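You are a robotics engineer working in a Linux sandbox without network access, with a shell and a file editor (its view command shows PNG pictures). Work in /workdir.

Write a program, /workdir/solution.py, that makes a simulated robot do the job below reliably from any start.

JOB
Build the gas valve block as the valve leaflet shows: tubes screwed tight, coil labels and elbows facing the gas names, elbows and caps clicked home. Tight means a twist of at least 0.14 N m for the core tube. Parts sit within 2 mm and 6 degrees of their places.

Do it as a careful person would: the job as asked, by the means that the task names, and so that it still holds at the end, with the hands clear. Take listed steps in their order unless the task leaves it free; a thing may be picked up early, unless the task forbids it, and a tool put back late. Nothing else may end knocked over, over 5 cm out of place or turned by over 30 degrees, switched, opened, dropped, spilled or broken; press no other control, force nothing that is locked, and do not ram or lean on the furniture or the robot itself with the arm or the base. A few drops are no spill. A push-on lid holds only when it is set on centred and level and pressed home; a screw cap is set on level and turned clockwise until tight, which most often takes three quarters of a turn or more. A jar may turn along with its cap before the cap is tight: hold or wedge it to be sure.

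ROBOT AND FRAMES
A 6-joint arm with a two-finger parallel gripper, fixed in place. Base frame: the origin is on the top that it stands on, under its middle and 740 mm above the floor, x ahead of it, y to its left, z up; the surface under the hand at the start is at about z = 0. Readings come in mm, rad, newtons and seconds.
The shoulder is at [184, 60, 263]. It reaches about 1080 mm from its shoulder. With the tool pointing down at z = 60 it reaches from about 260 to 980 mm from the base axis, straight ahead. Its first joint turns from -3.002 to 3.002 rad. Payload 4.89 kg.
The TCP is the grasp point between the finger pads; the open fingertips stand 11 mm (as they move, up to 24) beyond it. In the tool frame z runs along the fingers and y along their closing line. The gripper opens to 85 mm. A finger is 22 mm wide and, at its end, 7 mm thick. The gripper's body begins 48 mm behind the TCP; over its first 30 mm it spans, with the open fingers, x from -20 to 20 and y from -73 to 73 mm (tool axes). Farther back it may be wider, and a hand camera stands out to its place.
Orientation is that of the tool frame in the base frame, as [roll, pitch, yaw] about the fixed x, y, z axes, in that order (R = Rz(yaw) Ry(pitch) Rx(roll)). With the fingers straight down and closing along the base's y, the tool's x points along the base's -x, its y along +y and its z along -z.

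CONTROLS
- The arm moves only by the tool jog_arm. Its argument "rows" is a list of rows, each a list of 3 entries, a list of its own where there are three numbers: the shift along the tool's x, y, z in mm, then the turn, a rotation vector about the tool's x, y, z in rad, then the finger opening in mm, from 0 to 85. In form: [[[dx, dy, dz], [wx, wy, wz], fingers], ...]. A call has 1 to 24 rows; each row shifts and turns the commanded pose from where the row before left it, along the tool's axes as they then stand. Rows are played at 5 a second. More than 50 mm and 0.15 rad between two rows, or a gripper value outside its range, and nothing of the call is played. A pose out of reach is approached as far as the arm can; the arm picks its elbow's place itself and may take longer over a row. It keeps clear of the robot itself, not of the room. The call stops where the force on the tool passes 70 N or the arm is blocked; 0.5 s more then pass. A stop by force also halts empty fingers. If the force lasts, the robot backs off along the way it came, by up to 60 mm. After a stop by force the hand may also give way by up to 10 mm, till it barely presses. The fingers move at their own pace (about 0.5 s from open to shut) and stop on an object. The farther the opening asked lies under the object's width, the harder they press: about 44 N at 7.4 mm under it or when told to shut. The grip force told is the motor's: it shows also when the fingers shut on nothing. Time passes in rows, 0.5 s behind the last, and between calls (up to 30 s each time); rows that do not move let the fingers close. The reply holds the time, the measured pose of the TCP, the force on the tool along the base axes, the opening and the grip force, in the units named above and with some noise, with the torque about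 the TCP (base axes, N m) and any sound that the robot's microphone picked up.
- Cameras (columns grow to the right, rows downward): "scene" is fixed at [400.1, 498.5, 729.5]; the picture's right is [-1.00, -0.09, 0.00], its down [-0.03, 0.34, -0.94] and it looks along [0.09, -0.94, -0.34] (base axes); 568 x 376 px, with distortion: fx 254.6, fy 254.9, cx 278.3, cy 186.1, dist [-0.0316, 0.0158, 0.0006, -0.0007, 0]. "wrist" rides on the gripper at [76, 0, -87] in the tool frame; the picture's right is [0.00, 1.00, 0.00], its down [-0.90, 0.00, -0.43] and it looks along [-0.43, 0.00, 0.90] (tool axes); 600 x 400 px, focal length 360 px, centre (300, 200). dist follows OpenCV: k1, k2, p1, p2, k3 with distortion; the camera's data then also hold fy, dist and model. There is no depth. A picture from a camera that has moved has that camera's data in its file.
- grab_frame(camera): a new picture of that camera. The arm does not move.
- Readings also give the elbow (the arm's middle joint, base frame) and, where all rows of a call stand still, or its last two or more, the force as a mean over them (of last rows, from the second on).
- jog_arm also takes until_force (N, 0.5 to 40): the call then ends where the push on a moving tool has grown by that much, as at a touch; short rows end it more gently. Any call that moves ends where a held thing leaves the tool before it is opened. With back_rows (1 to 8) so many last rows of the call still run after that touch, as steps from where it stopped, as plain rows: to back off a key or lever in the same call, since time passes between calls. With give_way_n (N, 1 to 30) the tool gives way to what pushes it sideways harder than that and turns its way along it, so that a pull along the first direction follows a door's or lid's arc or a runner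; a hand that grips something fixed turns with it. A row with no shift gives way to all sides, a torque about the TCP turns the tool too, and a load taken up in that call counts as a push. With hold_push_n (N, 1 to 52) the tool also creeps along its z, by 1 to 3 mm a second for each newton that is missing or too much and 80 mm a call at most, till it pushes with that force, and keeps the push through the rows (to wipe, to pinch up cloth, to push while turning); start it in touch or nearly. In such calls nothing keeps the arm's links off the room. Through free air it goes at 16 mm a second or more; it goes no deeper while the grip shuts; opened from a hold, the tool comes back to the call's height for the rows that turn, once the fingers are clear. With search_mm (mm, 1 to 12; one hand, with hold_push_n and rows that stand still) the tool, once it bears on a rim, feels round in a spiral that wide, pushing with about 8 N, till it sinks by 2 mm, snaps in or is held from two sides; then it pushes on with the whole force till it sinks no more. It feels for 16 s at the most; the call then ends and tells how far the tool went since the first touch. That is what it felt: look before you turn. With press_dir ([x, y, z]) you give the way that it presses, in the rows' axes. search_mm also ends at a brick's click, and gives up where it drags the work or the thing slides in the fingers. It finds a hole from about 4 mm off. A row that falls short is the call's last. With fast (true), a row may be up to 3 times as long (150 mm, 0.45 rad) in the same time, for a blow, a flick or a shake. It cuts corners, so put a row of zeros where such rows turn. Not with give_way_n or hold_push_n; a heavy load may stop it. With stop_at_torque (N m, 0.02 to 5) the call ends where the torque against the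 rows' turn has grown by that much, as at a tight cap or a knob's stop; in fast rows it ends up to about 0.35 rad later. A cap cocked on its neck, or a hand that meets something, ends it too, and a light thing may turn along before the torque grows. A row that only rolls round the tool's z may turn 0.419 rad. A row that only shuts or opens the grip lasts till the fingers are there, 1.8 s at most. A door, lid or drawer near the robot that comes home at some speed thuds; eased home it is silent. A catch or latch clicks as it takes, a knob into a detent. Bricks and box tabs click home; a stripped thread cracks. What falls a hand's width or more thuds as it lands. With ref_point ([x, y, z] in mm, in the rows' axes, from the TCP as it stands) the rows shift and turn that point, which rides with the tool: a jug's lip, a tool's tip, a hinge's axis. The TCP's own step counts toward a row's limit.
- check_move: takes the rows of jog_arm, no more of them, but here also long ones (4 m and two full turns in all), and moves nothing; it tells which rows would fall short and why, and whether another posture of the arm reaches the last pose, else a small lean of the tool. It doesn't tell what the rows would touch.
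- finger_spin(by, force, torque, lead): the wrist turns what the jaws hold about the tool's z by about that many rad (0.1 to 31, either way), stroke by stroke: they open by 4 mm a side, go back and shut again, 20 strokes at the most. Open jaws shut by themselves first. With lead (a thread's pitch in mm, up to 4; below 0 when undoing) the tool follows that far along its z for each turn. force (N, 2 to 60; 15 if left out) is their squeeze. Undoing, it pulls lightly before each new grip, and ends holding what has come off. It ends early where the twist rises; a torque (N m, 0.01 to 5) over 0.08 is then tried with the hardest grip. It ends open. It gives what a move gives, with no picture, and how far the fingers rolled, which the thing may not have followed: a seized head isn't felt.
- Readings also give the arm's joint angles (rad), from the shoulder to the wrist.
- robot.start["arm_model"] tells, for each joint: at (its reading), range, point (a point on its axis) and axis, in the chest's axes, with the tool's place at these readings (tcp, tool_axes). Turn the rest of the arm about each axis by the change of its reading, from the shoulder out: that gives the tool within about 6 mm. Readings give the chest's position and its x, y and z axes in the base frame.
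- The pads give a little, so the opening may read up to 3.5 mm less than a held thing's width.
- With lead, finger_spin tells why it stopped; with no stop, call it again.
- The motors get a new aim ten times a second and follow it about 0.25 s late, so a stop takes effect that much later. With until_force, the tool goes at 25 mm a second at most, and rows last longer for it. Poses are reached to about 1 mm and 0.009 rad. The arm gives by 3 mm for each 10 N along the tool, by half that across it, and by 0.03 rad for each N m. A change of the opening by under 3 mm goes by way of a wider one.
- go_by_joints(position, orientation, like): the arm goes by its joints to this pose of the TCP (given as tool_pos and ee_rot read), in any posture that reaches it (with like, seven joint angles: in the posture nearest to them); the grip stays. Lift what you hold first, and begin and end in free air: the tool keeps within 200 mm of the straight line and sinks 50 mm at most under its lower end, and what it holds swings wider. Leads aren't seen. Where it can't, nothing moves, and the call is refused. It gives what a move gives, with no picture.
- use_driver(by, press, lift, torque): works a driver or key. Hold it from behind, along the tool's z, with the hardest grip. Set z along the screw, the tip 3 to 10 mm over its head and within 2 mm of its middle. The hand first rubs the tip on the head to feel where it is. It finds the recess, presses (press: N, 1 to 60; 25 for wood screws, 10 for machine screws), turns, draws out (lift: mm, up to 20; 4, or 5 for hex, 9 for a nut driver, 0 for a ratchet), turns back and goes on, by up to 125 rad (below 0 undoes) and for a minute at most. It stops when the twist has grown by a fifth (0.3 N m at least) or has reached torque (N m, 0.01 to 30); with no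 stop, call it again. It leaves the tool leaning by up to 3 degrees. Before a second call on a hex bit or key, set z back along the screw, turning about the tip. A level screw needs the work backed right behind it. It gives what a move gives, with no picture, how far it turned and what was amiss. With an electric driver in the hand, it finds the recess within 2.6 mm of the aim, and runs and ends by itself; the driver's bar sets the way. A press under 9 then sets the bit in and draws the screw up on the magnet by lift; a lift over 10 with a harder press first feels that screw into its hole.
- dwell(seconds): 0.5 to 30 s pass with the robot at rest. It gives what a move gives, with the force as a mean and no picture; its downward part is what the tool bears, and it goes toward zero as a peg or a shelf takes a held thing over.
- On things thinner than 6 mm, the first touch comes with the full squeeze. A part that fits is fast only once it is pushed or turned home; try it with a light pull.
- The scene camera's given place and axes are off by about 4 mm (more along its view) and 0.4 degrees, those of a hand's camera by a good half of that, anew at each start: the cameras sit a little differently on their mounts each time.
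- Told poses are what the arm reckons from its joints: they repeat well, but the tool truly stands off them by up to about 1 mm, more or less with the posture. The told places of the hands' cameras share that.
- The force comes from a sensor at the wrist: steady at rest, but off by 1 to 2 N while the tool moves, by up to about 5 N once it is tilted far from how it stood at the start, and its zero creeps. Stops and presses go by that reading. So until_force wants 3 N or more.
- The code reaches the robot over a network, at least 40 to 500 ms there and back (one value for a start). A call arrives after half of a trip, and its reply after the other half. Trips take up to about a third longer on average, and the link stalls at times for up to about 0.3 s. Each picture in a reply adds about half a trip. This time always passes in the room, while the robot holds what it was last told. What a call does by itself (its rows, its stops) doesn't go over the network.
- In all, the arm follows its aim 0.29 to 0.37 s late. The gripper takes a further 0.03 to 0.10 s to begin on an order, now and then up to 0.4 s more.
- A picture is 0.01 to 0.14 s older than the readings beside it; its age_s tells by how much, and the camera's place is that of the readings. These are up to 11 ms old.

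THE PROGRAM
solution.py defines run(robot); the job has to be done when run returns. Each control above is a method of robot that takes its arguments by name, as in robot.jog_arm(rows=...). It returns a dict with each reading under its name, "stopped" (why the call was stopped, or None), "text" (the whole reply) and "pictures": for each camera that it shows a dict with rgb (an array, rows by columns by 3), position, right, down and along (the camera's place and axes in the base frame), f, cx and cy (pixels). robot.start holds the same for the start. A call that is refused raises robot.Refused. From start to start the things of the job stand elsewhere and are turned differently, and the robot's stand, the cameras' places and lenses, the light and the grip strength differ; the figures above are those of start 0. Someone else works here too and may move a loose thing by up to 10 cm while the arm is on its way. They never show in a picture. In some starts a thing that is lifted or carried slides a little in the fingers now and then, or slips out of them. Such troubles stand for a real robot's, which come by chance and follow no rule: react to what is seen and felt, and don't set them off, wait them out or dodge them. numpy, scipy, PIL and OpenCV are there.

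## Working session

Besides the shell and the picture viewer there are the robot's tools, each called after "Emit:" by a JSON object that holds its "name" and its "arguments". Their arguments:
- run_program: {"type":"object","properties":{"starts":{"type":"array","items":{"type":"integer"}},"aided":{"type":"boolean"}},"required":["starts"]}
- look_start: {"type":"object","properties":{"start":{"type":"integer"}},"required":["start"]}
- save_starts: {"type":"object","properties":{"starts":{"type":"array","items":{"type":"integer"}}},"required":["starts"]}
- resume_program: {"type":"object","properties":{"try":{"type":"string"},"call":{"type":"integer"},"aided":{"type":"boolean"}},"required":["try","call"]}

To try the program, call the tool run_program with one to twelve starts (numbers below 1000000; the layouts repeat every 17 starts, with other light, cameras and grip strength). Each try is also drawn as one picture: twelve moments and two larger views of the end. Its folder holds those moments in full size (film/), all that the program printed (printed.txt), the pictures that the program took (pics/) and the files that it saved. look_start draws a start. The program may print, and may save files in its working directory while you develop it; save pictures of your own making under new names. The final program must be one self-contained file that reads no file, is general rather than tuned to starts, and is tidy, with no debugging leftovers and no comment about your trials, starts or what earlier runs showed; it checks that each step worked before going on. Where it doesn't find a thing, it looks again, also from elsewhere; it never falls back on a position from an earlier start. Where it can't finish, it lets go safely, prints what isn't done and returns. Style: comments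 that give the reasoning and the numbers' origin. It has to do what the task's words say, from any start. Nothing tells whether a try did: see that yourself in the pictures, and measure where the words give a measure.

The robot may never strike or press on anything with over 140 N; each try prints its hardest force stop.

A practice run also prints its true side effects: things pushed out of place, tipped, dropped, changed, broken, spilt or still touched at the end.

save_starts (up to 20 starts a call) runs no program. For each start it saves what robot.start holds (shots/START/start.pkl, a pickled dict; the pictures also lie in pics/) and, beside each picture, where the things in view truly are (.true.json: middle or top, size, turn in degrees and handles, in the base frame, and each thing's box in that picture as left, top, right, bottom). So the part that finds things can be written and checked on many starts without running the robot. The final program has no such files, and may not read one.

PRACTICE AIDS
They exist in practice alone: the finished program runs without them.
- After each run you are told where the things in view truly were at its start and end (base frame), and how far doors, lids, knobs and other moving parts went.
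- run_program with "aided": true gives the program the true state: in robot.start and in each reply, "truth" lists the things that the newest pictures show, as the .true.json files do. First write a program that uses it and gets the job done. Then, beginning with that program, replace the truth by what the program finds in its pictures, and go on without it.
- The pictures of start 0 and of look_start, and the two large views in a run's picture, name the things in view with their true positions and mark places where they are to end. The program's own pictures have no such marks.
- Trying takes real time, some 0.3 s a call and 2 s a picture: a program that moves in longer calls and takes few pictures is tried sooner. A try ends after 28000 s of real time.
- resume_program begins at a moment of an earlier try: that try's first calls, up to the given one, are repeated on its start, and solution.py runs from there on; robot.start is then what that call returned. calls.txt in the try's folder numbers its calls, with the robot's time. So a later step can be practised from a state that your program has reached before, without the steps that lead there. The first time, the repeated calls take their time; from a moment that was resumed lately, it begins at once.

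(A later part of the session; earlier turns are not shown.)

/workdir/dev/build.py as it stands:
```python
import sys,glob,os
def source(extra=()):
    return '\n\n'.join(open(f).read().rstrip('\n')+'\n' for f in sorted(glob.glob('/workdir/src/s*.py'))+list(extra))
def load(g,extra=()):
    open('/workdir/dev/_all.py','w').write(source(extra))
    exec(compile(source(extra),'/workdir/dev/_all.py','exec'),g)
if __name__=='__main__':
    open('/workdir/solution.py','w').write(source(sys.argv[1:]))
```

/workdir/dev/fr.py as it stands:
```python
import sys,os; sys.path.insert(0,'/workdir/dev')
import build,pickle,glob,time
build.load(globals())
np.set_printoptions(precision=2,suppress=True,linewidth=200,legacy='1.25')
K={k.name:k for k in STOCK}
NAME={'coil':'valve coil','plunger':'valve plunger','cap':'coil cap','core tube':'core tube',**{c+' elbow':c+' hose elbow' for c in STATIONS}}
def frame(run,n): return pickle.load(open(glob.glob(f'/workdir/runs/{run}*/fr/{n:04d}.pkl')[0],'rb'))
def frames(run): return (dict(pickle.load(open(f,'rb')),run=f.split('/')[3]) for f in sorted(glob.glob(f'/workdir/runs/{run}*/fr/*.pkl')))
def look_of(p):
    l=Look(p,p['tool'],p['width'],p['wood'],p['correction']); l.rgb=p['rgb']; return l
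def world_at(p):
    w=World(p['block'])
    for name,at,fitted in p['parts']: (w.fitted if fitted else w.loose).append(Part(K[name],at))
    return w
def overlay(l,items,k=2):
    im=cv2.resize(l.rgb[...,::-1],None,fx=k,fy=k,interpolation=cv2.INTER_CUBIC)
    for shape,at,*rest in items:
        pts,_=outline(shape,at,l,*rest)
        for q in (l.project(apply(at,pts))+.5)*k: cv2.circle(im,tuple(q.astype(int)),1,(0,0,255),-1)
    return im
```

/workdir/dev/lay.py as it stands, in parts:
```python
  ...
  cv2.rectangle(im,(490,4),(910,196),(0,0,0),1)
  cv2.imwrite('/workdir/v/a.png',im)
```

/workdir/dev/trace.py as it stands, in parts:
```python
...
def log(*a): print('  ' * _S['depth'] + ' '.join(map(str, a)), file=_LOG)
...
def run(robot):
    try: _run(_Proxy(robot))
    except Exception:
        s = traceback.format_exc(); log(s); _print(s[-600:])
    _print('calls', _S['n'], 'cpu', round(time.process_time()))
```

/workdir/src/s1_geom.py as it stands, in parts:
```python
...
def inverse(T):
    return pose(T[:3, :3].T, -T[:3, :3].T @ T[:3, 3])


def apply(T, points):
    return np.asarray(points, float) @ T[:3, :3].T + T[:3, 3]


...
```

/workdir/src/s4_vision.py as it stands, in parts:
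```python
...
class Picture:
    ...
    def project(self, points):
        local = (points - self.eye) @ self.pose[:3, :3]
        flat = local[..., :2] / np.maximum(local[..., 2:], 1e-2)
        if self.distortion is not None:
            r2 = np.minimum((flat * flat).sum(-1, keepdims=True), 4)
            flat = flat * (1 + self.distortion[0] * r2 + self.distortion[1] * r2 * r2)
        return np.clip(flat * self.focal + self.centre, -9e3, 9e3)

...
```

Emit:
{"name": "run_program", "arguments": {"starts": [119,120,121,122,123,124,125,126], "aided": true}}

```text
start 119: the program ran to its end; ended at 838 s after 519 calls; force stops 0; side effects: none; picture: runs/015_start119/film.png
truly, at the start (base frame, mm): valve plunger middle [592.0, -388.0, 20.0], turned -146.0 degrees; valve coil middle [207.0, -434.0, 17.0], turned -89.0 degrees; valve plunger middle [899.0, -345.0, 20.0], turned -48.0 degrees; valve coil middle [289.0, -306.0, 22.0], turned 153.0 degrees; valve plunger middle [763.0, -166.0, 20.0], turned -92.0 degrees; valve coil middle [236.0, -128.0, 17.0], turned 112.0 degrees; core tube middle [837.0, -384.0, 30.0], turned -62.0 degrees; coil cap middle [606.0, -161.0, 6.0], turned 40.0 degrees; green hose elbow middle [673.0, -436.0, 8.0], turned -26.0 degrees; core tube middle [715.0, -135.0, 12.0], turned -167.0 degrees; coil cap middle [396.0, -197.0, 6.0], turned 71.0 degrees; red hose elbow middle [861.0, -173.0, 9.0], turned 96.0 degrees; core tube middle [760.0, -443.0, 30.0], turned 77.0 degrees; coil cap middle [328.0, -251.0, 11.0], turned -81.0 degrees; coil rack middle [246.0, -284.0, 8.0], turned -178.0 degrees; gas manifold middle [500.0, -290.0, 22.0], turned -180.0 degrees
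truly, at the end (base frame, mm): valve plunger middle [573.0, -301.0, 49.0], turned -102.0 degrees; valve coil middle [207.0, -434.0, 17.0], turned -89.0 degrees; valve plunger middle [568.0, -308.0, 59.0], turned -107.0 degrees; valve coil middle [289.0, -306.0, 22.0], turned 153.0 degrees; valve plunger middle [539.0, -387.0, 6.0], turned -9.0 degrees; valve coil middle [236.0, -128.0, 17.0], turned 112.0 degrees; core tube middle [837.0, -384.0, 30.0], turned -62.0 degrees; coil cap middle [606.0, -161.0, 6.0], turned 40.0 degrees; green hose elbow middle [673.0, -436.0, 8.0], turned -26.0 degrees; core tube middle [715.0, -135.0, 12.0], turned -167.0 degrees; coil cap middle [396.0, -197.0, 6.0], turned 71.0 degrees; red hose elbow middle [861.0, -173.0, 9.0], turned 96.0 degrees; core tube middle [760.0, -443.0, 30.0], turned 77.0 degrees; coil cap middle [328.0, -251.0, 11.0], turned -81.0 degrees; blue hose elbow middle [673.0, -70.0, 8.0], turned 157.0 degrees; gas manifold middle [500.0, -290.0, 22.0], turned -180.0 degrees
plunger, green station: the part slipped out
plunger, green station: the part does not stand where it was put
plunger, green station: the part does not go in
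plunger, green station: the part does not stand where it was put
plunger, green station: the part does not go in
plunger, green station: the part does not stand where it was put
plunger, red station: no such part is in reach
plunger, red station: no such part is in reach
plunger, red station: no such part is in reach
plunger, red station: no such part is in reach
plunger, red station: no such part is in reach
plunger, red station: no such part is in reach
plunger, red station: no such part is in reach
plunger, red station: no such part is in reach
plunger, red station: no such part is in reach
plunger, red station: no such part is in reach
plunger, red station: no such part is in reach
plunger, red station: no such part is in reach
Stopped: the plunger of the red station could not be fitted.
Not done: plunger (red), plunger (blue), core tube (green), core tube (red), core tube (blue), green elbow (green), red elbow (red), blue elbow (blue), coil (green), coil (red), coil (blue), cap (green), cap (red), cap (blue)
calls 519 cpu 51

start 120: the program ran to its end; ended at 199 s after 157 calls; force stops 0; side effects: none; picture: runs/015_start120/film.png
truly, at the start (base frame, mm): valve plunger middle [448.0, 857.0, 20.0], turned -64.0 degrees; valve coil middle [118.0, 428.0, 17.0], turned 63.0 degrees; valve plunger middle [385.0, 819.0, 20.0], turned -49.0 degrees; valve coil middle [409.0, 329.0, 17.0], turned 102.0 degrees; valve plunger middle [183.0, 583.0, 20.0], turned -96.0 degrees; valve coil middle [181.0, 501.0, 17.0], turned -141.0 degrees; core tube middle [383.0, 604.0, 30.0], turned 3.0 degrees; coil cap middle [341.0, 136.0, 6.0], turned 179.0 degrees; green hose elbow middle [426.0, 944.0, 8.0], turned -16.0 degrees; core tube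 middle [153.0, 648.0, 30.0], turned -132.0 degrees; coil cap middle [406.0, 269.0, 6.0], turned 130.0 degrees; red hose elbow middle [447.0, 734.0, 8.0], turned 67.0 degrees; core tube middle [412.0, 699.0, 30.0], turned 23.0 degrees; coil cap middle [151.0, 242.0, 6.0], turned -62.0 degrees; blue hose elbow middle [261.0, 892.0, 9.0], turned -47.0 degrees; gas manifold middle [290.0, 550.0, 22.0], turned -90.0 degrees
truly, at the end (base frame, mm): valve plunger middle [308.0, 484.0, 47.0], turned -77.0 degrees; valve plunger middle [307.0, 550.0, 47.0], turned -66.0 degrees; valve coil middle [409.0, 329.0, 17.0], turned 102.0 degrees; valve plunger middle [308.0, 616.0, 47.0], turned -101.0 degrees; valve coil middle [181.0, 501.0, 17.0], turned -141.0 degrees; core tube middle [383.0, 604.0, 30.0], turned 3.0 degrees; coil cap middle [341.0, 136.0, 6.0], turned 179.0 degrees; green hose elbow middle [426.0, 944.0, 8.0], turned -16.0 degrees; core tube middle [153.0, 648.0, 30.0], turned -132.0 degrees; coil cap middle [406.0, 269.0, 6.0], turned 130.0 degrees; red hose elbow middle [447.0, 734.0, 8.0], turned 67.0 degrees; core tube middle [412.0, 699.0, 30.0], turned 23.0 degrees; coil cap middle [151.0, 242.0, 6.0], turned -62.0 degrees; blue hose elbow middle [261.0, 892.0, 9.0], turned -47.0 degrees; gas manifold middle [290.0, 550.0, 22.0], turned -90.0 degrees; coil rack middle [290.0, 315.0, 8.0], turned -90.0 degrees
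plunger, green station: it does not sit right
plunger, blue station: it does not sit right
plunger, red station: it does not sit right
plunger, green station: it does not sit right
plunger, blue station: it does not sit right
plunger, green station: it does not sit right
plunger, red station: it does not sit right
plunger, blue station: it does not sit right
plunger, green station: it does not sit right
plunger, red station: it does not sit right
plunger, blue station: it does not sit right
Stopped: a part cannot be made to sit right.
Not done: plunger (green), plunger (red), plunger (blue), core tube (green), core tube (red), core tube (blue), green elbow (green), red elbow (red), blue elbow (blue), coil (green), coil (red), coil (blue), cap (green), cap (red), cap (blue)
calls 157 cpu 20

start 121: the program ran to its end; ended at 1033 s after 470 calls; force stops 0; side effects: none; picture: runs/015_start121/film.png
truly, at the start (base frame, mm): valve plunger middle [914.0, -178.0, 20.0], turned 9.0 degrees; valve coil middle [340.0, -312.0, 21.0], turned 14.0 degrees; valve plunger middle [631.0, -102.0, 20.0], turned 174.0 degrees; valve coil middle [332.0, -455.0, 17.0], turned -135.0 degrees; valve plunger middle [553.0, -328.0, 20.0], turned -158.0 degrees; valve coil middle [431.0, -83.0, 17.0], turned 2.0 degrees; core tube middle [808.0, -130.0, 30.0], turned -81.0 degrees; coil cap middle [316.0, -242.0, 11.0], turned 63.0 degrees; green hose elbow middle [844.0, -349.0, 8.0], turned 165.0 degrees; core tube middle [853.0, -92.0, 30.0], turned -100.0 degrees; coil cap middle [174.0, -141.0, 6.0], turned -167.0 degrees; red hose elbow middle [600.0, -121.0, 8.0], turned 58.0 degrees; core tube middle [760.0, -113.0, 30.0], turned 162.0 degrees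; coil cap middle [370.0, -104.0, 6.0], turned -21.0 degrees; blue hose elbow middle [912.0, -250.0, 9.0], turned 79.0 degrees; gas manifold middle [550.0, -240.0, 22.0], turned -180.0 degrees
truly, at the end (base frame, mm): valve coil middle [549.0, -263.0, 72.0], turned 179.0 degrees; valve coil middle [483.0, -263.0, 72.0], turned -180.0 degrees; valve coil middle [616.0, -263.0, 72.0], turned 180.0 degrees; core tube middle [550.0, -258.0, 67.0], turned -102.0 degrees; coil cap middle [550.0, -258.0, 96.0], turned 84.0 degrees; green hose elbow middle [616.0, -208.0, 46.0], turned -180.0 degrees; core tube middle [484.0, -257.0, 67.0], turned -129.0 degrees; coil cap middle [484.0, -257.0, 96.0], turned -135.0 degrees; red hose elbow middle [550.0, -207.0, 46.0], turned 180.0 degrees; core tube middle [616.0, -258.0, 67.0], turned 151.0 degrees; coil cap middle [616.0, -258.0, 96.0], turned -14.0 degrees; blue hose elbow middle [484.0, -207.0, 46.0], turned -180.0 degrees; gas manifold middle [550.0, -240.0, 22.0], turned 180.0 degrees; coil rack middle [319.0, -228.0, 8.0], turned 178.0 degrees; plunger rack middle [785.0, -240.0, 10.0], turned -180.0 degrees; valve leaflet middle [653.0, -506.0, 133.0], turned -178.0 degrees
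The valve block is built.
calls 470 cpu 59

start 122: the program ran to its end; ended at 175 s after 294 calls; force stops 0; side effects: none; picture: runs/015_start122/film.png
truly, at the start (base frame, mm): valve plunger middle [901.0, -154.0, 20.0], turned -67.0 degrees; valve coil middle [234.0, -301.0, 22.0], turned 85.0 degrees; valve plunger middle [944.0, -165.0, 20.0], turned 56.0 degrees; valve coil middle [582.0, -42.0, 17.0], turned -61.0 degrees; valve plunger middle [638.0, -354.0, 20.0], turned 80.0 degrees; valve coil middle [509.0, -121.0, 17.0], turned 169.0 degrees; core tube middle [901.0, -262.0, 30.0], turned -113.0 degrees; coil cap middle [208.0, -439.0, 6.0], turned -140.0 degrees; green hose elbow middle [588.0, -348.0, 8.0], turned 99.0 degrees; core tube middle [521.0, -348.0, 30.0], turned -158.0 degrees; coil cap middle [281.0, -174.0, 11.0], turned -84.0 degrees; red hose elbow middle [739.0, -389.0, 8.0], turned 94.0 degrees; core tube middle [888.0, -93.0, 30.0], turned -156.0 degrees; coil cap middle [434.0, -338.0, 6.0], turned 99.0 degrees; blue hose elbow middle [714.0, -95.0, 9.0], turned -123.0 degrees; gas manifold middle [550.0, -240.0, 22.0], turned -180.0 degrees
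truly, at the end (base frame, mm): valve coil middle [234.0, -301.0, 22.0], turned 85.0 degrees; valve coil middle [582.0, -42.0, 17.0], turned -61.0 degrees; valve plunger middle [637.0, -355.0, 20.0], turned 81.0 degrees; valve coil middle [509.0, -121.0, 17.0], turned 169.0 degrees; coil cap middle [208.0, -439.0, 6.0], turned -140.0 degrees; green hose elbow middle [588.0, -348.0, 8.0], turned 99.0 degrees; core tube middle [521.0, -348.0, 30.0], turned -158.0 degrees; coil cap middle [281.0, -174.0, 11.0], turned -84.0 degrees; red hose elbow middle [739.0, -389.0, 8.0], turned 94.0 degrees; coil cap middle [434.0, -338.0, 6.0], turned 99.0 degrees; blue hose elbow middle [714.0, -95.0, 9.0], turned -123.0 degrees; gas manifold middle [550.0, -240.0, 22.0], turned -180.0 degrees; valve leaflet middle [474.0, -502.0, 133.0], turned -180.0 degrees; plunger rack middle [785.0, -240.0, 10.0], turned -180.0 degrees; coil rack middle [315.0, -240.0, 8.0], turned 180.0 degrees
plunger, green station: there is no clear way
d in (lambda: before, lambda: fit(BLOCK_MARKS, spot_block(looks)[1], looks, reaches=(8, 6, *WIDE))):
                                                          ~~~~~~~~~~^^^^^^^
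  File "solution.py", line 687, in spot_block
    score = np.min([seen(k, turn, along, 0) - np.max([seen(k, turn, along + dx, dy).clip(0) for dx, dy in
                    ~~~~^^^^^^^^^^^^^^^^^^^
  File "solution.py", line 682, in seen
    return cv2.warpAffine(plan[..., k], np.float32([[1, 0, move[0]], [0, 1, move[1]]]), x.shape[::-1])
                          ~~~~^^^^^^^^
TypeError: 'int' object is not subscriptable

calls 294 cpu 39

start 123: the program ran to its end; ended at 148 s after 99 calls; force stops 0; side effects: none; picture: runs/015_start123/film.png
truly, at the start (base frame, mm): valve plunger middle [415.0, 588.0, 20.0], turned -66.0 degrees; valve coil middle [228.0, 353.0, 22.0], turned 22.0 degrees; valve plunger middle [150.0, 866.0, 20.0], turned -147.0 degrees; valve coil middle [173.0, 596.0, 17.0], turned -36.0 degrees; valve plunger middle [405.0, 534.0, 20.0], turned -110.0 degrees; valve coil middle [451.0, 276.0, 17.0], turned -159.0 degrees; core tube middle [255.0, 899.0, 30.0], turned -93.0 degrees; coil cap middle [336.0, 164.0, 6.0], turned -12.0 degrees; green hose elbow middle [391.0, 681.0, 8.0], turned 148.0 degrees; core tube middle [158.0, 716.0, 30.0], turned -97.0 degrees; coil cap middle [238.0, 189.0, 6.0], turned 112.0 degrees; red hose elbow middle [160.0, 936.0, 8.0], turned 70.0 degrees; core tube middle [414.0, 886.0, 30.0], turned -123.0 degrees; coil cap middle [394.0, 465.0, 6.0], turned 49.0 degrees; blue hose elbow middle [162.0, 770.0, 9.0], turned 40.0 degrees; gas manifold middle [290.0, 550.0, 22.0], turned -90.0 degrees
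truly, at the end (base frame, mm): valve plunger middle [308.0, 616.0, 47.0], turned -74.0 degrees; valve coil middle [228.0, 353.0, 22.0], turned 22.0 degrees; valve plunger middle [150.0, 866.0, 20.0], turned -147.0 degrees; valve coil middle [173.0, 596.0, 17.0], turned -36.0 degrees; valve plunger middle [404.0, 535.0, 20.0], turned -110.0 degrees; valve coil middle [451.0, 276.0, 17.0], turned -159.0 degrees; core tube middle [255.0, 899.0, 30.0], turned -93.0 degrees; green hose elbow middle [391.0, 681.0, 8.0], turned 148.0 degrees; core tube middle [158.0, 716.0, 30.0], turned -97.0 degrees; red hose elbow middle [160.0, 936.0, 8.0], turned 70.0 degrees; core tube middle [414.0, 886.0, 30.0], turned -123.0 degrees; blue hose elbow middle [162.0, 770.0, 9.0], turned 40.0 degrees; gas manifold middle [290.0, 550.0, 22.0], turned -90.0 degrees; valve leaflet middle [560.0, 619.0, 133.0], turned -89.0 degrees; coil rack middle [290.0, 315.0, 8.0], turned -90.0 degrees; plunger rack middle [290.0, 785.0, 10.0], turned -90.0 degrees
plunger, red station: there is no clear way
d in (lambda: before, lambda: fit(BLOCK_MARKS, spot_block(looks)[1], looks, reaches=(8, 6, *WIDE))):
                                                          ~~~~~~~~~~^^^^^^^
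  File "solution.py", line 687, in spot_block
    score = np.min([seen(k, turn, along, 0) - np.max([seen(k, turn, along + dx, dy).clip(0) for dx, dy in
                    ~~~~^^^^^^^^^^^^^^^^^^^
  File "solution.py", line 682, in seen
    return cv2.warpAffine(plan[..., k], np.float32([[1, 0, move[0]], [0, 1, move[1]]]), x.shape[::-1])
                          ~~~~^^^^^^^^
TypeError: 'int' object is not subscriptable

calls 99 cpu 20

start 124: the program ran to its end; ended at 995 s after 466 calls; force stops 0; side effects: none; picture: runs/015_start124/film.png
truly, at the start (base frame, mm): valve coil middle [621.0, 374.0, 17.0], turned 70.0 degrees; valve plunger middle [521.0, 249.0, 20.0], turned -176.0 degrees; valve coil middle [350.0, -95.0, 17.0], turned -130.0 degrees; valve plunger middle [546.0, 440.0, 20.0], turned 93.0 degrees; valve coil middle [492.0, 58.0, 22.0], turned 125.0 degrees; core tube middle [916.0, 277.0, 30.0], turned 132.0 degrees; coil cap middle [290.0, 97.0, 6.0], turned 4.0 degrees; green hose elbow middle [782.0, 235.0, 8.0], turned 151.0 degrees; core tube middle [838.0, 389.0, 43.0], turned -126.0 degrees; coil cap middle [578.0, -83.0, 6.0], turned -81.0 degrees; red hose elbow middle [640.0, 78.0, 8.0], turned -5.0 degrees; core tube middle [776.0, 542.0, 30.0], turned -142.0 degrees; coil cap middle [430.0, 230.0, 6.0], turned 54.0 degrees; blue hose elbow middle [711.0, 503.0, 9.0], turned -119.0 degrees
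truly, at the end (base frame, mm): valve coil middle [692.0, 249.0, 72.0], turned -135.0 degrees; valve coil middle [598.0, 156.0, 72.0], turned -136.0 degrees; valve coil middle [645.0, 203.0, 72.0], turned -135.0 degrees; core tube middle [641.0, 207.0, 67.0], turned 75.0 degrees; coil cap middle [595.0, 160.0, 96.0], turned 14.0 degrees; green hose elbow middle [652.0, 289.0, 46.0], turned -135.0 degrees; core tube middle [688.0, 253.0, 67.0], turned -126.0 degrees; coil cap middle [641.0, 207.0, 96.0], turned -47.0 degrees; red hose elbow middle [606.0, 242.0, 46.0], turned -135.0 degrees; core tube middle [595.0, 160.0, 67.0], turned -176.0 degrees; coil cap middle [688.0, 253.0, 96.0], turned 58.0 degrees; blue hose elbow middle [559.0, 195.0, 46.0], turned -135.0 degrees; gas manifold middle [629.0, 219.0, 22.0], turned -135.0 degrees; coil rack middle [452.0, 55.0, 8.0], turned -134.0 degrees; valve leaflet middle [810.0, 33.0, 133.0], turned -136.0 degrees; plunger rack middle [838.0, 389.0, 10.0], turned -126.0 degrees
red elbow, red station: the part is not between the fingers
The valve block is built.
calls 466 cpu 63

start 125: the program ran to its end; ended at 465 s after 315 calls; force stops 0; side effects: none; picture: runs/015_start125/film.png
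truly, at the start (base frame, mm): valve plunger middle [170.0, -290.0, 20.0], turned -146.0 degrees; valve coil middle [171.0, -501.0, 17.0], turned -114.0 degrees; valve plunger middle [154.0, -160.0, 20.0], turned -68.0 degrees; valve coil middle [142.0, -756.0, 17.0], turned -66.0 degrees; valve plunger middle [157.0, -203.0, 20.0], turned 124.0 degrees; valve coil middle [385.0, -804.0, 17.0], turned -25.0 degrees; core tube middle [392.0, -37.0, 30.0], turned 167.0 degrees; coil cap middle [303.0, -752.0, 6.0], turned -167.0 degrees; green hose elbow middle [142.0, -346.0, 8.0], turned -100.0 degrees; core tube middle [389.0, -342.0, 30.0], turned -3.0 degrees; coil cap middle [455.0, -664.0, 6.0], turned -86.0 degrees; red hose elbow middle [165.0, -245.0, 8.0], turned -79.0 degrees; core tube middle [446.0, -143.0, 30.0], turned -71.0 degrees; coil cap middle [171.0, -659.0, 6.0], turned 65.0 degrees; blue hose elbow middle [366.0, -65.0, 16.0], turned -77.0 degrees; plunger rack middle [304.0, -173.0, 10.0], turned -90.0 degrees
truly, at the end (base frame, mm): valve plunger middle [308.0, -334.0, 47.0], turned -134.0 degrees; valve coil middle [171.0, -501.0, 17.0], turned -114.0 degrees; valve plunger middle [130.0, -167.0, 6.0], turned -76.0 degrees; valve coil middle [142.0, -756.0, 17.0], turned -66.0 degrees; valve plunger middle [308.0, -400.0, 47.0], turned 124.0 degrees; valve coil middle [385.0, -804.0, 17.0], turned -25.0 degrees; core tube middle [392.0, -37.0, 30.0], turned 167.0 degrees; coil cap middle [303.0, -752.0, 6.0], turned -167.0 degrees; green hose elbow middle [142.0, -346.0, 8.0], turned -100.0 degrees; core tube middle [389.0, -342.0, 30.0], turned -3.0 degrees; coil cap middle [455.0, -664.0, 6.0], turned -86.0 degrees; red hose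 elbow middle [165.0, -245.0, 8.0], turned -79.0 degrees; coil cap middle [171.0, -659.0, 6.0], turned 65.0 degrees; blue hose elbow middle [366.0, -65.0, 16.0], turned -77.0 degrees; gas manifold middle [290.0, -400.0, 22.0], turned -90.0 degrees; valve leaflet middle [541.0, -419.0, 133.0], turned -90.0 degrees
plunger, red station: the part is not where it was
plunger, red station: the part does not go in
plunger, red station: the part is not where it was
plunger, red station: no such part is in reach
plunger, red station: no such part is in reach
plunger, red station: no such part is in reach
plunger, red station: no such part is in reach
plunger, red station: no such part is in reach
plunger, red station: no such part is in reach
plunger, red station: no such part is in reach
plunger, red station: no such part is in reach
Stopped: the plunger of the red station could not be fitted.
Not done: plunger (red), plunger (blue), core tube (green), core tube (red), core tube (blue), green elbow (green), red elbow (red), blue elbow (blue), coil (green), coil (red), coil (blue), cap (green), cap (red), cap (blue)
calls 315 cpu 39

start 126: the program ran to its end; ended at 983 s after 469 calls; force stops 0; side effects: none; picture: runs/015_start126/film.png
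truly, at the start (base frame, mm): valve plunger middle [888.0, -35.0, 20.0], turned -33.0 degrees; valve coil middle [367.0, -346.0, 22.0], turned 39.0 degrees; valve plunger middle [583.0, -336.0, 20.0], turned -92.0 degrees; valve coil middle [309.0, -261.0, 22.0], turned 59.0 degrees; valve plunger middle [718.0, -348.0, 20.0], turned -52.0 degrees; valve coil middle [387.0, -121.0, 17.0], turned -94.0 degrees; core tube middle [908.0, -284.0, 30.0], turned 37.0 degrees; coil cap middle [485.0, -78.0, 6.0], turned -41.0 degrees; green hose elbow middle [646.0, -345.0, 8.0], turned -23.0 degrees; core tube middle [680.0, -123.0, 30.0], turned -60.0 degrees; coil cap middle [320.0, -117.0, 6.0], turned -37.0 degrees; red hose elbow middle [512.0, -108.0, 8.0], turned -140.0 degrees; core tube middle [786.0, -111.0, 30.0], turned -37.0 degrees; coil cap middle [242.0, -249.0, 11.0], turned -180.0 degrees; blue hose elbow middle [508.0, -339.0, 9.0], turned -172.0 degrees
truly, at the end (base frame, mm): valve coil middle [615.0, -263.0, 72.0], turned 179.0 degrees; valve coil middle [484.0, -263.0, 72.0], turned 180.0 degrees; valve coil middle [550.0, -263.0, 72.0], turned 180.0 degrees; core tube middle [484.0, -258.0, 67.0], turned 17.0 degrees; coil cap middle [616.0, -258.0, 96.0], turned -55.0 degrees; green hose elbow middle [616.0, -207.0, 46.0], turned 180.0 degrees; core tube middle [616.0, -258.0, 67.0], turned -72.0 degrees; coil cap middle [484.0, -258.0, 96.0], turned -27.0 degrees; red hose elbow middle [550.0, -207.0, 46.0], turned -180.0 degrees; core tube middle [550.0, -258.0, 67.0], turned -55.0 degrees; coil cap middle [550.0, -258.0, 96.0], turned -144.0 degrees; blue hose elbow middle [484.0, -207.0, 46.0], turned -180.0 degrees; gas manifold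 middle [550.0, -240.0, 22.0], turned 180.0 degrees; coil rack middle [309.0, -267.0, 8.0], turned -180.0 degrees; plunger rack middle [785.0, -240.0, 10.0], turned 180.0 degrees; valve leaflet middle [578.0, -490.0, 133.0], turned -178.0 degrees
green elbow, green station: the part slipped out
green elbow, green station: no such part is in reach
The valve block is built.
calls 469 cpu 64
```

```bash
cd /workdir; cat > dev/lg.sh <<'E'
#!/bin/bash
# lg.sh run from-pattern count
sed -n "/$2/,\$p" /workdir/runs/$1*/log.txt | sed 's/^ *//' | grep -v "grab wrist\|^> sight\|^= \[\|jog [0-9]*  -> .* w85" | sed "s/{'until_force': \([0-9.]*\)}/u\1/; s/'press_dir.*}//" | cut -c1-${4:-150} | head -${3:-40}
E
chmod +x dev/lg.sh; dev/lg.sh 015_start119 "> fill" 95
```

```text
> fill plunger green
> carry <plunger [-91.4  99.3  -0. ] t0> <move c3.1 w12 o28 lean 0/0> <target [-66.  20.  27.]> True
> pick <plunger [-91.4  99.3  -0. ] t0> <move c3.1 w12 o28 lean 0/0>
#72 t108 jog 12  -> [-92.1  99.2 107.3] F[-0.2  0.3 -0.4] w27.5  
#73 t109 jog 3  -> [-91.1  99.6 107.4] F[0.6 0.3 0. ] w27.5  
recheck <plunger [-92.3  99.3  -0. ] t0> moved 0.8 e0.85 c0.33 [err [-0.3  0.6  0. ] tilt 0/0] 
#75 t111 jog 3  -> [-92.8  98.8 107.5] F[ 0.4  0.7 -0.4] w27.5  
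#76 t115 jog 3 u6.0 -> [-92.7  99.   47.8] F[0.4 1.  0. ] w27.5  
#77 t116 jog 2  -> [-92.7  99.   47.9] F[0.5 1.7 0.4] w11.5  
#78 t118 jog 6  -> [-92.7  99.  102.6] F[ 0.6  0.7 -0.7] w11.5  
> insert [ 565.9 -307.3   27. ] 16
#80 t121 jog 4  -> [-66.5  19.6 105.4] F[ 0.2  1.2 -0.5] w11.5  
#81 t122 jog 3  -> [-65.9  19.4 106.3] F[-0.3  1.1 -0.6] w11.5  
rate plunger [-66.2  19.6  58.4] 37 e0.52 c0.83 [err [-0.4  0.5  0.4] tilt 0/0]
rate plunger [-66.3  18.8  57.5] 38 e0.53 c0.83 [err [-0.3  1.1 -0.4] tilt 0/0]
rate plunger [-66.2  19.   57.9] 37 e0.52 c0.83 [err [-0.3  0.8 -0.1] tilt 0/0]
rate plunger [-66.2  19.   57.9] 37 e0.52 c0.83 [err [-0.3  0.8 -0. ] tilt 0/0]
= <plunger [-66.2  19.6  58.4] t0> [err [-0.4  0.5  0.4] tilt 0/0]
#83 t124 jog 2  -> [-65.9  19.9  96.1] F[ 0.6  1.2 -0.2] w11.5  
#84 t126 jog 3  -> [-66.   19.9  96.3] F[ 0.4  1.  -0.1] w11.5  
#85 t128 jog 9 u6.0 -> [-65.6  19.7  78.8] F[-0.2  0.7  0.6] w0.0 stopped in row 9: FORCE 
! MISHAP the part slipped out
! MISHAP the part slipped out
> recover
> come_free
> follow_block
#87 t135 jog 22  -> [ -0.4 -15.  263.8] F[ 1.5  0.9 -0.5] w0.0  
> hunt [] surveyed=False
lacking {'plunger': 1} cpu 0
lacking {'plunger': 1} cpu 0
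> survey
lacking {'plunger': 1} cpu 2
found <plunger [-183.6  -60.1   26.4] t122> e0.62 c0.79 [err [-91.7 -74.4  -4.1] tilt 122/0]
lacking {} cpu 4
> carry <plunger [-263.  -122.5   -0. ] t0> <move c3.3 w12 o28 lean 0/0> <target [-66.  20.  27.]> True
> pick <plunger [-263.  -122.5   -0. ] t0> <move c3.3 w12 o28 lean 0/0>
#143 t213 jog 6  -> [-262.9 -122.   106.8] F[-0.4  1.  -0.4] w27.5  
#144 t214 jog 3  -> [-263.3 -122.7  105.7] F[ 0.1  0.8 -0.6] w27.5  
recheck <plunger [-263.2 -122.7   -0. ] t0> moved 0.2 e0.83 c0.41 [err [-0.2  0.2  0. ] tilt 0/0] 
#146 t217 jog 3  -> [-263.3 -122.7  105.7] F[ 0.2  0.3 -0.4] w27.5  
#147 t220 jog 3 u6.0 -> [-262.7 -122.9   45.8] F[-0.3  0.5 -0.2] w27.5  
#148 t222 jog 2  -> [-262.8 -122.9   46.1] F[-0.8  0.2  0.3] w11.5  
#149 t224 jog 7  -> [-262.9 -122.8  100.3] F[ 0.2  1.3 -0.3] w11.5  
> insert [ 565.9 -307.7   27. ] 16
#151 t226 jog 6  -> [-66.2  20.3 104. ] F[-0.4  1.1 -0.9] w11.5  
#152 t228 jog 3  -> [-66.5  20.  104.5] F[ 0.1  0.3 -0.5] w11.5  
rate plunger [-66.3  20.8  58.4] 48 e0.66 c0.79 [err [-0.2  0.   0.4] tilt 1/1]
rate plunger [-65.7  21.9  56.8] 51 e0.67 c0.79 [err [-0.8 -1.  -1.1] tilt 1/1]
rate plunger [-65.7  21.8  57.1] 50 e0.66 c0.79 [err [-0.7 -0.8 -0.9] tilt 1/1]
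rate plunger [-66.   21.1  60.2] 20 e0.35 c0.89 [err [2.3 4.4 1.4] tilt 16/1]
= <plunger [-66.3  20.8  58.4] t1> [err [-0.2  0.   0.4] tilt 1/1]
#154 t230 jog 2  -> [-66.7  20.8  97.2] F[-2.5 -1.2  7.1] w11.5  
#155 t232 jog 3  -> [-66.1  19.4  95.5] F[-2.7 -1.4  9.6] w11.5  
#156 t233 jog 9 u6.0 -> [-66.1  19.1  93.4] F[ 0.1  0.4 -0.2] w11.5 stopped in row 4: FORCE 
#157 t240 jog 3 {'hold_push_n': 10, 'search_mm': 3,  -> [-62.   20.5  84.9] F[-0.1  1.3  0.8] w11.5 stopped in row 3: it sank and bears again, or is h
#158 t241 jog 2  -> [-61.8  20.6 103.5] F[-0.1  0.4 -1.3] w11.5  
#159 t243 jog 3  -> [-66.2  19.7 104.4] F[-0.1  0.9 -0.7] w11.5  
rate plunger [-64.8  22.   58.3] 17 e0.22 c0.81 [err [-0.9 -0.9 -4.7] tilt 0/8]
rate plunger [-63.6  24.   62.6] 46 e0.69 c0.83 [err [-0.7 -0.3 -0.5] tilt 8/8]
rate plunger [-66.1  19.6  64. ] 16 e0.24 c0.82 [err [1.  2.5 1. ] tilt 3/8]
rate plunger [-68.9  11.7  58.1] 11 e0.14 c0.92 [err [ 2.9  8.8 -4.8] tilt 2/8]
= <plunger [-63.6  24.   62.6] t8> [err [-0.7 -0.3 -0.5] tilt 8/8]
#161 t245 jog 3  -> [-65.4  22.7  93.7] F[-1.1 -1.2  6.9] w11.5  
#162 t247 jog 3  -> [-65.9  22.9  92.9] F[-1.5 -3.7 11.7] w11.5  
#163 t249 jog 9 u6.0 -> [-66.5  22.9  75. ] F[ 0.6 -0.2 -0.8] w11.5 stopped in row 9: FORCE 
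#164 t261 jog 3 {'hold_push_n': 10, 'search_mm': 3,  -> [-59.9  25.1  71.1] F[0.9 0.1 0.5] w11.5 stopped in row 3: it sank and bears again, or is held
> let_go
#165 t263 jog 2  -> [-59.9  25.2  71. ] F[ 1.1  0.5 -0.3] w19.2  
#166 t266 jog 4 u15 -> [-54.   32.9 130.9] F[ 0.9  0.7 -0.1] w19.2  
= <plunger [-61.4  24.4  29.1] t1> [err [ -9.8 -11.8  -0.9] tilt 1/40]
rate plunger [-66.   20.   18.8] 12 e0.27 c0.95 [err [ -3.7  -7.6 -11.1] tilt 0/46]
= False 
! MISHAP the part does not stand where it was put
> recover
> come_free
#169 t270 jog 10  -> [-113.1  121.9  169. ] F[ 1.7  0.3 -0.1] w19.2  
> follow_block
> hunt [3] surveyed=False
recheck <plunger [-66.7  24.1  27. ] t0> moved 4.2 e0.04 c0.92 [err [ -2.9 -12.3  -3. ] tilt 0/46] GONE
found <plunger [-36.1 117.5   3.5] t93> e0.62 c0.69 [err [ 0.8  0.8 -3.6] tilt 93/90]
lacking {} cpu 0
lacking {} cpu 0
> carry <plunger [-399.    57.7   -0. ] t0> <move c3.1 w12 o28 lean 0/0> <target [-66.  20.  27.]> True
> pick <plunger [-399.    57.7   -0. ] t0> <move c3.1 w12 o28 lean 0/0>
#189 t297 jog 12  -> [-399.    56.3  106.8] F[ 0.7  0.3 -0.2] w28.5  
#190 t298 jog 3  -> [-399.1   58.5  105.7] F[-0.4  0.5  0.1] w28.5  
recheck <plunger [-399.4   57.5   -0. ] t0> moved 0.5 e0.77 c0.39 [err [-0.2 -0.8  0. ] tilt 0/0] 
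#192 t300 jog 3  -> [-399.5   57.8  105.6] F[0.7 0.8 0.4] w28.5  
#193 t304 jog 3 u6.0 -> [-399.5   57.    45.9] F[ 0.2  0.4 -0.1] w28.5  
#194 t305 jog 2  -> [-399.4   57.    45.8] F[0.1 0.3 0.1] w12.0  
#195 t308 jog 6  -> [-399.7   57.   100.6] F[ 0.4  1.5 -0.6] w12.0  
> insert [ 565.5 -308.    27. ] 16
#197 t311 jog 11  -> [-65.9  19.9 103.5] F[ 0.2  1.7 -0.5] w12.0  
#198 t313 jog 3  -> [-66.2  20.  103.5] F[ 0.3  1.6 -0.8] w12.0  
rate plunger [-66.9  19.4  57.7] 46 e0.63 c0.89 [err [ 0.3  0.4 -0.3] tilt 0/0]
```

```bash
cd /workdir && cat > dev/vw.py <<'E'
# vw.py run:n[:x,y,z] ... -> crops round a block-frame point
from fr import *
ims=[]
for a in sys.argv[1:]:
    run,n,*r=a.split(':'); p=frame(run,int(n)); l=look_of(p); im=p['rgb'][...,::-1]
    if r:
        h=int(r[1]) if len(r)>1 else 100
        c=l.project(apply(p['block'],[float(v) for v in r[0].split(',')])).astype(int); c=np.clip(c,0,[599,399])
        im=cv2.copyMakeBorder(im,h,h,h,h,0)[c[1]:c[1]+2*h,c[0]:c[0]+2*h]; im=cv2.resize(im,(400,400),interpolation=cv2.INTER_CUBIC)
    im=im.copy(); cv2.putText(im,f'{run[-3:]}:{n}',(4,16),0,.55,(255,255,0),1); ims.append(im)
cols=3 if ims[0].shape[1]==400 else 2
while len(ims)%cols and len(ims)>cols: ims.append(ims[0]*0)
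cv2.imwrite('/workdir/v/a.png',np.vstack([np.hstack(ims[i:i+cols]) for i in range(0,len(ims),cols)]))
E
ls runs/015_start119/fr | sed -n 19,24p | tr '\n' ' '; cd dev; python vw.py 015_start119:82:-66,20,60 015_start119:89:-66,20,50:60 015_start119:93:-66,20,50:60; python - <<'E'
from fr import *
for n in (89,):
    p=frame('015_start119',n)
    for x in p['truth']:
        if 'plunger' in x['name']: print(x, apply(inverse(p['block']),x['centre']))
E
```

```text
0074.pkl 0082.pkl 0089.pkl 0093.pkl 0097.pkl 0101.pkl {'name': 'valve plunger', 'centre': [572.0, -298.0, 49.0], 'size': [12.0, 12.0, 40.0], 'yaw': -135.0, 'tilt': 79, 'foot_top_z': [38.0, 59.0]} [-72.52  10.14  48.96]
{'name': 'valve plunger', 'centre': [899.0, -345.0, 20.0], 'size': [12.0, 12.0, 40.0], 'yaw': -48.0, 'tilt': 0, 'foot_top_z': [0.0, 40.0]} [-399.59   56.67   19.96]
{'name': 'valve plunger', 'centre': [763.0, -166.0, 20.0], 'size': [12.0, 12.0, 40.0], 'yaw': -92.0, 'tilt': 0, 'foot_top_z': [0.0, 40.0]} [-263.33 -122.13   19.96]
```

View /workdir/v/a.png

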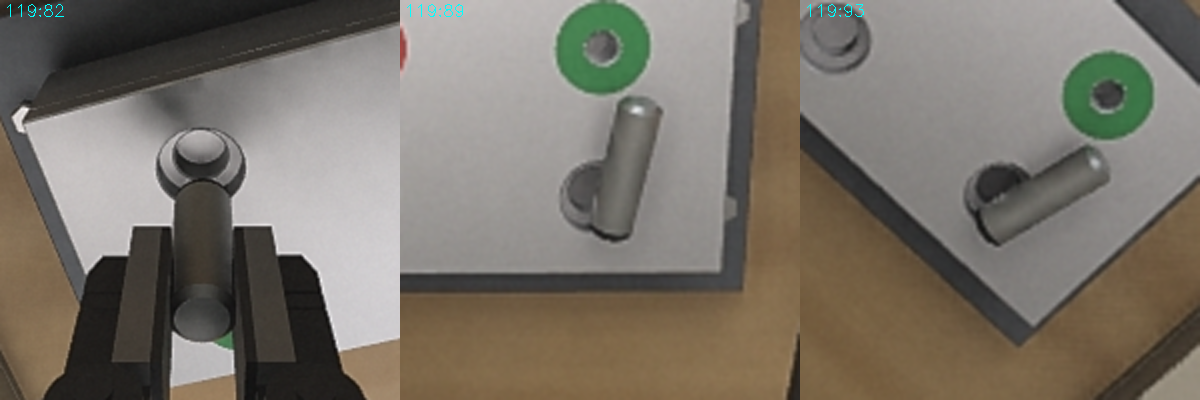

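```bash
cd /workdir && grep -h -B7 -m1 "slipped" runs/015_start126/log.txt | sed 's/^ *//' | cut -c1-170; grep -h "#85 " runs/015_start119/log.txt; grep -h "^ *85\|^85" runs/015_start119/calls.txt; echo; sed -n '/slipped/,$p' runs/015_start126/log.txt | sed 's/^ *//' | grep -v "^#" | cut -c1-150 | head -32; echo ---122; grep -B6 -m1 "no clear way" runs/015_start122/log.txt | sed 's/^ *//' | cut -c1-220;  echo ---123; grep -B6 -m1 "no clear way" runs/015_start123/log.txt | sed 's/^ *//' | cut -c1-220
```

```text
#234 t594 jog 2  -> [-94.1 114.3  32.8] F[ 0.  -0.4  0.8] w32.4  
= [-94.1 114.3  33. ] 
#235 t596 jog 6  -> [-94.  113.8  87.8] F[-0.7 -1.2 -0.8] w32.4  
> set_down [2]
#237 t600 jog 16  -> [   3.1 -297.8   58.7] F[ 0.5 -1.5  0.4] w32.4  
#238 t602 jog 3  -> [   3.4 -296.7   57.7] F[-0.1 -1.1  0.4] w32.4  
#239 t604 jog 7 {'until_force': 6.0} -> [   3.7 -296.9   39. ] F[-0.5 -1.2  2.3] w0.0 stopped in row 7: FORCE 
! MISHAP the part slipped out
        #85 t128 jog 9 {'until_force': 6.0} -> [-65.6  19.7  78.8] F[-0.2  0.7  0.6] w0.0 stopped in row 9: FORCE 
85 128.5 s jog_arm

! MISHAP the part slipped out
! MISHAP the part slipped out
> recover
> come_free
> recover
> come_free
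> follow_block
> sight_block [2]
> hunt [3] surveyed=False
found <green elbow [  -8.6 -303.8    7.9] t90> e0.70 c0.87 [err [ 0.4  0.1 -0. ] tilt 90/90 yaw -72]
lacking {} cpu 0
lacking {} cpu 0
> carry <green elbow [  -8.6 -303.8    7.9] t90> <move c12.5 w32 o48 lean 30/60> <target [-66. -22.  53.]> True
> pick <green elbow [  -8.6 -303.8    7.9] t90> <move c12.5 w32 o48 lean 30/60>
recheck <green elbow [  -8.4 -304.3    7.9] t90> moved 0.5 e0.75 c0.82 [err [ 0.2  0.6 -0. ] tilt 90/90 yaw -73] 
= [  -8.5 -287.3   29.6] 
> insert [ 616.7 -216.3   52.9] 13
> sight_held look
rate green elbow [-67.4 -21.5  79.3] 79 e0.70 c0.86 [err [ 0.2 -0.4 -1.1] tilt 0/0 yaw -0]
rate green elbow [-68.1 -21.3  80.6] 79 e0.72 c0.88 [err [ 0.5 -0.5  0.1] tilt 3/0 yaw -0]
rate green elbow [-67.9 -21.4  80.2] 80 e0.73 c0.88 [err [ 0.3 -0.5 -0.2] tilt 3/0 yaw -0]
rate green elbow [-68.  -21.4  80.4] 78 e0.71 c0.88 [err [ 0.4 -0.5 -0. ] tilt 3/0 yaw -0]
= <green elbow [-67.4 -21.5  79.3] t0> [err [ 0.2 -0.4 -1.1] tilt 0/0 yaw -0]
> sight_block [1] [1]
> let_go
= <green elbow [-65.7 -22.2  52.3] t0> [err [ -1.8  -0.  -28.1] tilt 0/0 yaw -0]
> sight_seated <green elbow [-66. -22.  53.] t0> [1]
rate green elbow [-66.  -22.   53.4] 98 e0.74 c0.95 [err [ 0.5 -1.2 -0. ] tilt 0/0 yaw -0]
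= True 
> fill red elbow red
> carry <red elbow [  33.8 -140.1    7.9] t90> <move c11.9 w32 o48 lean 30/60> <target [  0. -22.  56.]> False
> pick <red elbow [  33.8 -140.1    7.9] t90> <move c11.9 w32 o48 lean 30/60>
---122
#81 check SHORT would fall short: row 1, 2, 3, 4, 5, 6, 7, 8, 9, 10, 11, 12 (row 1: joint 6 at its end (1 is at the shoulder); short by 3.0 mm and 0.14 rad; another p
#82 check SHORT would fall short: row 1, 2, 3, 4, 5, 6, 7, 8, 9, 10, 11, 12 (row 1: joint 6 at its end (1 is at the shoulder); short by 3.0 mm and 0.14 rad; another p
#83 check SHORT would fall short: row 1, 2, 3, 4, 5, 6, 7, 8, 9, 10, 11, 12 (row 1: joint 6 at its end (1 is at the shoulder); short by 4.0 mm and 0.14 rad; another p
#84 check SHORT would fall short: row 1, 2, 3, 4, 5, 6, 7, 8, 9, 10, 11, 12 (row 1: joint 6 at its end (1 is at the shoulder); short by 4.0 mm and 0.14 rad; another p
#85 check SHORT would fall short: row 1, 2, 3, 4, 5, 6, 7, 8, 9, 10, 11, 12 (row 1: joint 6 at its end (1 is at the shoulder); short by 12.0 mm and 0.279 rad; another
#86 check SHORT would fall short: row 1, 2, 3, 4, 5, 6, 7, 8, 9, 10, 11, 12 (row 1: joint 6 at its end (1 is at the shoulder); short by 12.0 mm and 0.279 rad; another
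! MISHAP there is no clear way
---123
#93 t133 jog 5  -> [ 15.7 116.3 106.3] F[ 0.5 -0.1 -0.2] w27.5  
#94 t136 jog 3 {'until_force': 6.0} -> [ 15.5 116.3  45.6] F[ 0.3 -0.1 -0.2] w27.5  
#95 t137 jog 2  -> [ 15.6 116.5  45.9] F[-0.2  0.2  0.5] w12.1  
= [ 15.1 116.4  45.9] 
#96 t139 jog 6  -> [ 15.7 116.3 101.2] F[ 0.2 -0.2 -0.5] w12.1  
> insert [ 530.2 -288.2   26.9] 16
! MISHAP there is no clear way
```

```bash
cd /workdir && dev/lg.sh 015_start122 "> fill" 14; dev/lg.sh 015_start123 "> fill plunger red" 5;  echo ---120; sed -n '/> inspect/,$p' runs/015_start120/log.txt | grep "rate" | head -4; echo ---124; grep -B12 -m1 "not between" runs/015_start124/log.txt | sed 's/^ *//' | cut -c1-150; echo ---125;  dev/lg.sh 015_start125 "> fill plunger red" 200 | grep -v "^#.* jog [0-9]*  ->\|^lacking {}\|^rate\|^> [rcfs]\|^matched" | head -42
```

```text
> fill plunger green
> carry <plunger [-87.8 115.3  -0.1] t0> <move c3.1 w12 o28 lean 0/0> <target [-66.  20.  27.]> True
> pick <plunger [-87.8 115.3  -0.1] t0> <move c3.1 w12 o28 lean 0/0>
#72 t95 jog 11  -> [-87.3 116.8 108.7] F[ 0.4 -0.8 -0.1] w27.9  
#73 t96 jog 3  -> [-88.7 115.1 107.4] F[ 0.2 -0.9  0.4] w27.9  
recheck <plunger [-88.3 116.   -0.1] t0> moved 0.8 e0.79 c0.35 [err [ 1.7 -0.3  0. ] tilt 0/0] 
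#75 t97 jog 5  -> [-87.5 116.4 107.4] F[ 0.7 -0.7 -0.4] w27.9  
#76 t100 jog 3 u6.0 -> [-88.  116.4  47.7] F[-0.1  0.1  0. ] w27.9  
#77 t102 jog 2  -> [-88.  116.4  47.8] F[0.8 0.  0.6] w11.9  
#78 t104 jog 6  -> [-87.4 116.  102.2] F[ 0.7  0.3 -0.4] w11.9  
> insert [ 617.3 -258.6   26.9] 16
#79 check SHORT would fall short: row 1, 2, 3, 4, 5, 6, 7, 8, 9, 10, 11, 12 (row 1: joint 6 at its end (1 is at the shoulder); short by 3.0 mm and 0.1
#80 check SHORT would fall short: row 1, 2, 3, 4, 5, 6, 7, 8, 9, 10, 11, 12 (row 1: joint 6 at its end (1 is at the shoulder); short by 3.0 mm and 0.1
#81 check SHORT would fall short: row 1, 2, 3, 4, 5, 6, 7, 8, 9, 10, 11, 12 (row 1: joint 6 at its end (1 is at the shoulder); short by 3.0 mm and 0.1
> fill plunger red
> carry <plunger [ 15.2 116.4  -0.1] t0> <move c3.1 w12 o28 lean 0/0> <target [-0. 20. 27.]> True
> pick <plunger [ 15.2 116.4  -0.1] t0> <move c3.1 w12 o28 lean 0/0>
#90 t129 jog 3  -> [ 15.9 117.  107.1] F[0.2 0.2 0. ] w20.4  
#91 t131 jog 3  -> [ 14.5 116.7 105.1] F[ 0.2  0.1 -0.1] w27.5  
---120
      rate plunger [-66.   20.   28.1] 21 e0.29 c0.93 [err [0.2 0.3 1.1] tilt 0/0]
      rate plunger [-0.  20.  27.2] 26 e0.38 c0.91 [err [1.2 0.3 0.2] tilt 0/0]
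      rate plunger [66.  20.  27.8] 23 e0.32 c0.91 [err [0.2 0.3 0.8] tilt 0/0]
      rate plunger [ 0.  20.  27.3] 21 e0.31 c0.90 [err [1.3 0.2 0.3] tilt 0/0]
---124
rate red elbow [  0.  -22.   53.9] 66 e0.57 c0.89 [err [1.4 1.3 0.4] tilt 0/0 yaw 0]
= True 
> carry <red elbow [  0.  -22.   53.9] t0> <move c3.9 w16 o32 lean 0/0> <target [  0. -22.  53.]> True
> pick <red elbow [  0.  -22.   53.9] t0> <move c3.9 w16 o32 lean 0/0>
#268 t676 jog 20  -> [ -0.2 -21.5 141.9] F[ 0.1 -0.1 -0.3] w31.5  
#269 t677 jog 3  -> [ -0.2 -21.5 142.3] F[0.2 0.  0. ] w31.5  
#270 grab wrist
recheck <red elbow [  2.2 -22.2  53.9] t0> moved 2.2 e0.76 c0.91 [err [-0.3 -0.   0.4] tilt 0/0 yaw 0] 
#271 t678 jog 3  -> [  2.6 -23.  142.5] F[0.  0.2 0.2] w31.5  
#272 t681 jog 3 {'until_force': 6.0} -> [  2.1 -22.6  82.9] F[-0.3  0.3  0.1] w31.5  
#273 t683 jog 2  -> [  2.3 -22.9  85.1] F[-1.  -0.2  5.9] w0.0  
#274 t684 jog 2  -> [  2.4 -23.   85.1] F[0.4 0.3 0.5] w32.0  
! MISHAP the part is not between the fingers
---125
> pick <plunger [-197.2 -131.1   -0. ] t0> <move c7.5 w12 o28 lean 30/30>
recheck <plunger [-197.9 -131.2   -0. ] t0> moved 0.8 e0.64 c0.41 [err [1.1 0.9 0. ] tilt 0/0] 
#94 t133 jog 3 u6.0 -> [-198.2 -121.6   48.8] F[-2.1  0.8 -0.1] w27.6  
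> insert [-420.  -289.3   27. ] 16
= <plunger [-0.6 20.3 57.6] t0> [err [ 1.4  0.5 -0.4] tilt 0/0]
#103 t146 jog 9 u6.0 -> [ 0.6 29.5 82.8] F[-3.2  0.7 -1.4] w12.0 stopped in row 8: FORCE 
#104 t156 jog 3 {'hold_push_n': 10, 'search_mm': 3,  -> [-1.9 27.8 74.5] F[-3.3 -0.3 -0.8] w12.0 stopped in row 3: it sank and bears again, or is held
> let_go
#106 t160 jog 3 u15 -> [ -2.6  58.1 126.7] F[-2.7  0.5 -0.7] w19.6  
= <plunger [-0.8 18.1 25.6] t2> [err [ -0.6   1.4 -32.4] tilt 2/0]
= True 
> pick <plunger [ 0.  20.  33.4] t0> <move c3.2 w12 o28 lean 0/0>
recheck <plunger [-0.5 20.7 33.4] t0> moved 0.8 e0.33 c0.98 [err [2.  0.6 6.4] tilt 0/0] GONE
! MISHAP the part is not where it was
! MISHAP the part is not where it was
> hunt [] surveyed=False
lacking {'plunger': 1} cpu 0
lacking {'plunger': 1} cpu 0
lacking {'plunger': 1} cpu 1
found <plunger [-308.4  -68.5   13.6] t85> e0.67 c0.90 [err [66.7 48.1 -4.8] tilt 85/0]
> pick <plunger [-240.1 -135.    -0. ] t0> <move c8.2 w12 o28 lean 45/45>
recheck <plunger [-240.2 -134.4   -0. ] t0> moved 0.6 e0.86 c0.15 [err [ 0.4 -0.4  0. ] tilt 0/0] 
#173 t234 jog 3 u6.0 -> [-240.3 -122.7   46.6] F[-4.4  0.2 -0.5] w27.6  
> insert [-420.9 -288.4   27. ] 16
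= <plunger [ 1.3 22.4 53.7] t7> [err [  0.6   0.8 -13.5] tilt 7/1]
#182 t249 jog 9 u6.0 -> [ 7.8 33.1 83.8] F[-5.1  1.  -0.9] w12.0 stopped in row 7: FORCE 
#183 t266 jog 3 {'hold_push_n': 10, 'search_mm': 3,  -> [ 8.4 35.5 83.3] F[-5.6  1.7  5.3] w12.0  
= <plunger [ 0.6 20.  57.7] t0> [err [ 1.2 -0.5 30.7] tilt 0/0]
#189 t275 jog 9 u6.0 -> [ 9.5 34.5 83.5] F[-4.5  1.4  1. ] w12.0 stopped in row 9: FORCE 
#190 t292 jog 3 {'hold_push_n': 10, 'search_mm': 3,  -> [ 9.8 36.6 83.2] F[-5.9  1.2  7.4] w12.0  
= <plunger [ 0.2 19.6 58.1] t0> [err [ 1.   0.1 31.1] tilt 0/0]
#196 t301 jog 9 u6.0 -> [ 9.6 34.4 83.6] F[-4.3  1.2  1.5] w12.0 stopped in row 9: FORCE 
#197 t318 jog 3 {'hold_push_n': 10, 'search_mm': 3,  -> [ 9.7 37.2 83.2] F[-5.6  0.9  9.2] w12.0  
! MISHAP the part does not go in
#203 t329 jog 11 u6.0 -> [-237.3 -101.9   60.8] F[-4.2  0.1 -0.6] w12.0  
#204 t330 jog 5 u6.0 -> [-238.7 -121.5   60.9] F[-0.6  2.1 -0.4] w12.0  
#205 t332 jog 4 u6.0 -> [-238.6 -122.1   46.6] F[-4.1  0.4  0. ] w12.0  
> let_go
#207 t337 jog 3 u15 -> [-238.2  -79.8   89.3] F[-4.7  0.3 -1.1] w20.0  
= <plunger [-239.8 -132.2   -5.3] t7> [err [-153.6  173.7  -32.5] tilt 7/0]
! MISHAP the part does not go in
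> hunt [3] surveyed=False
```

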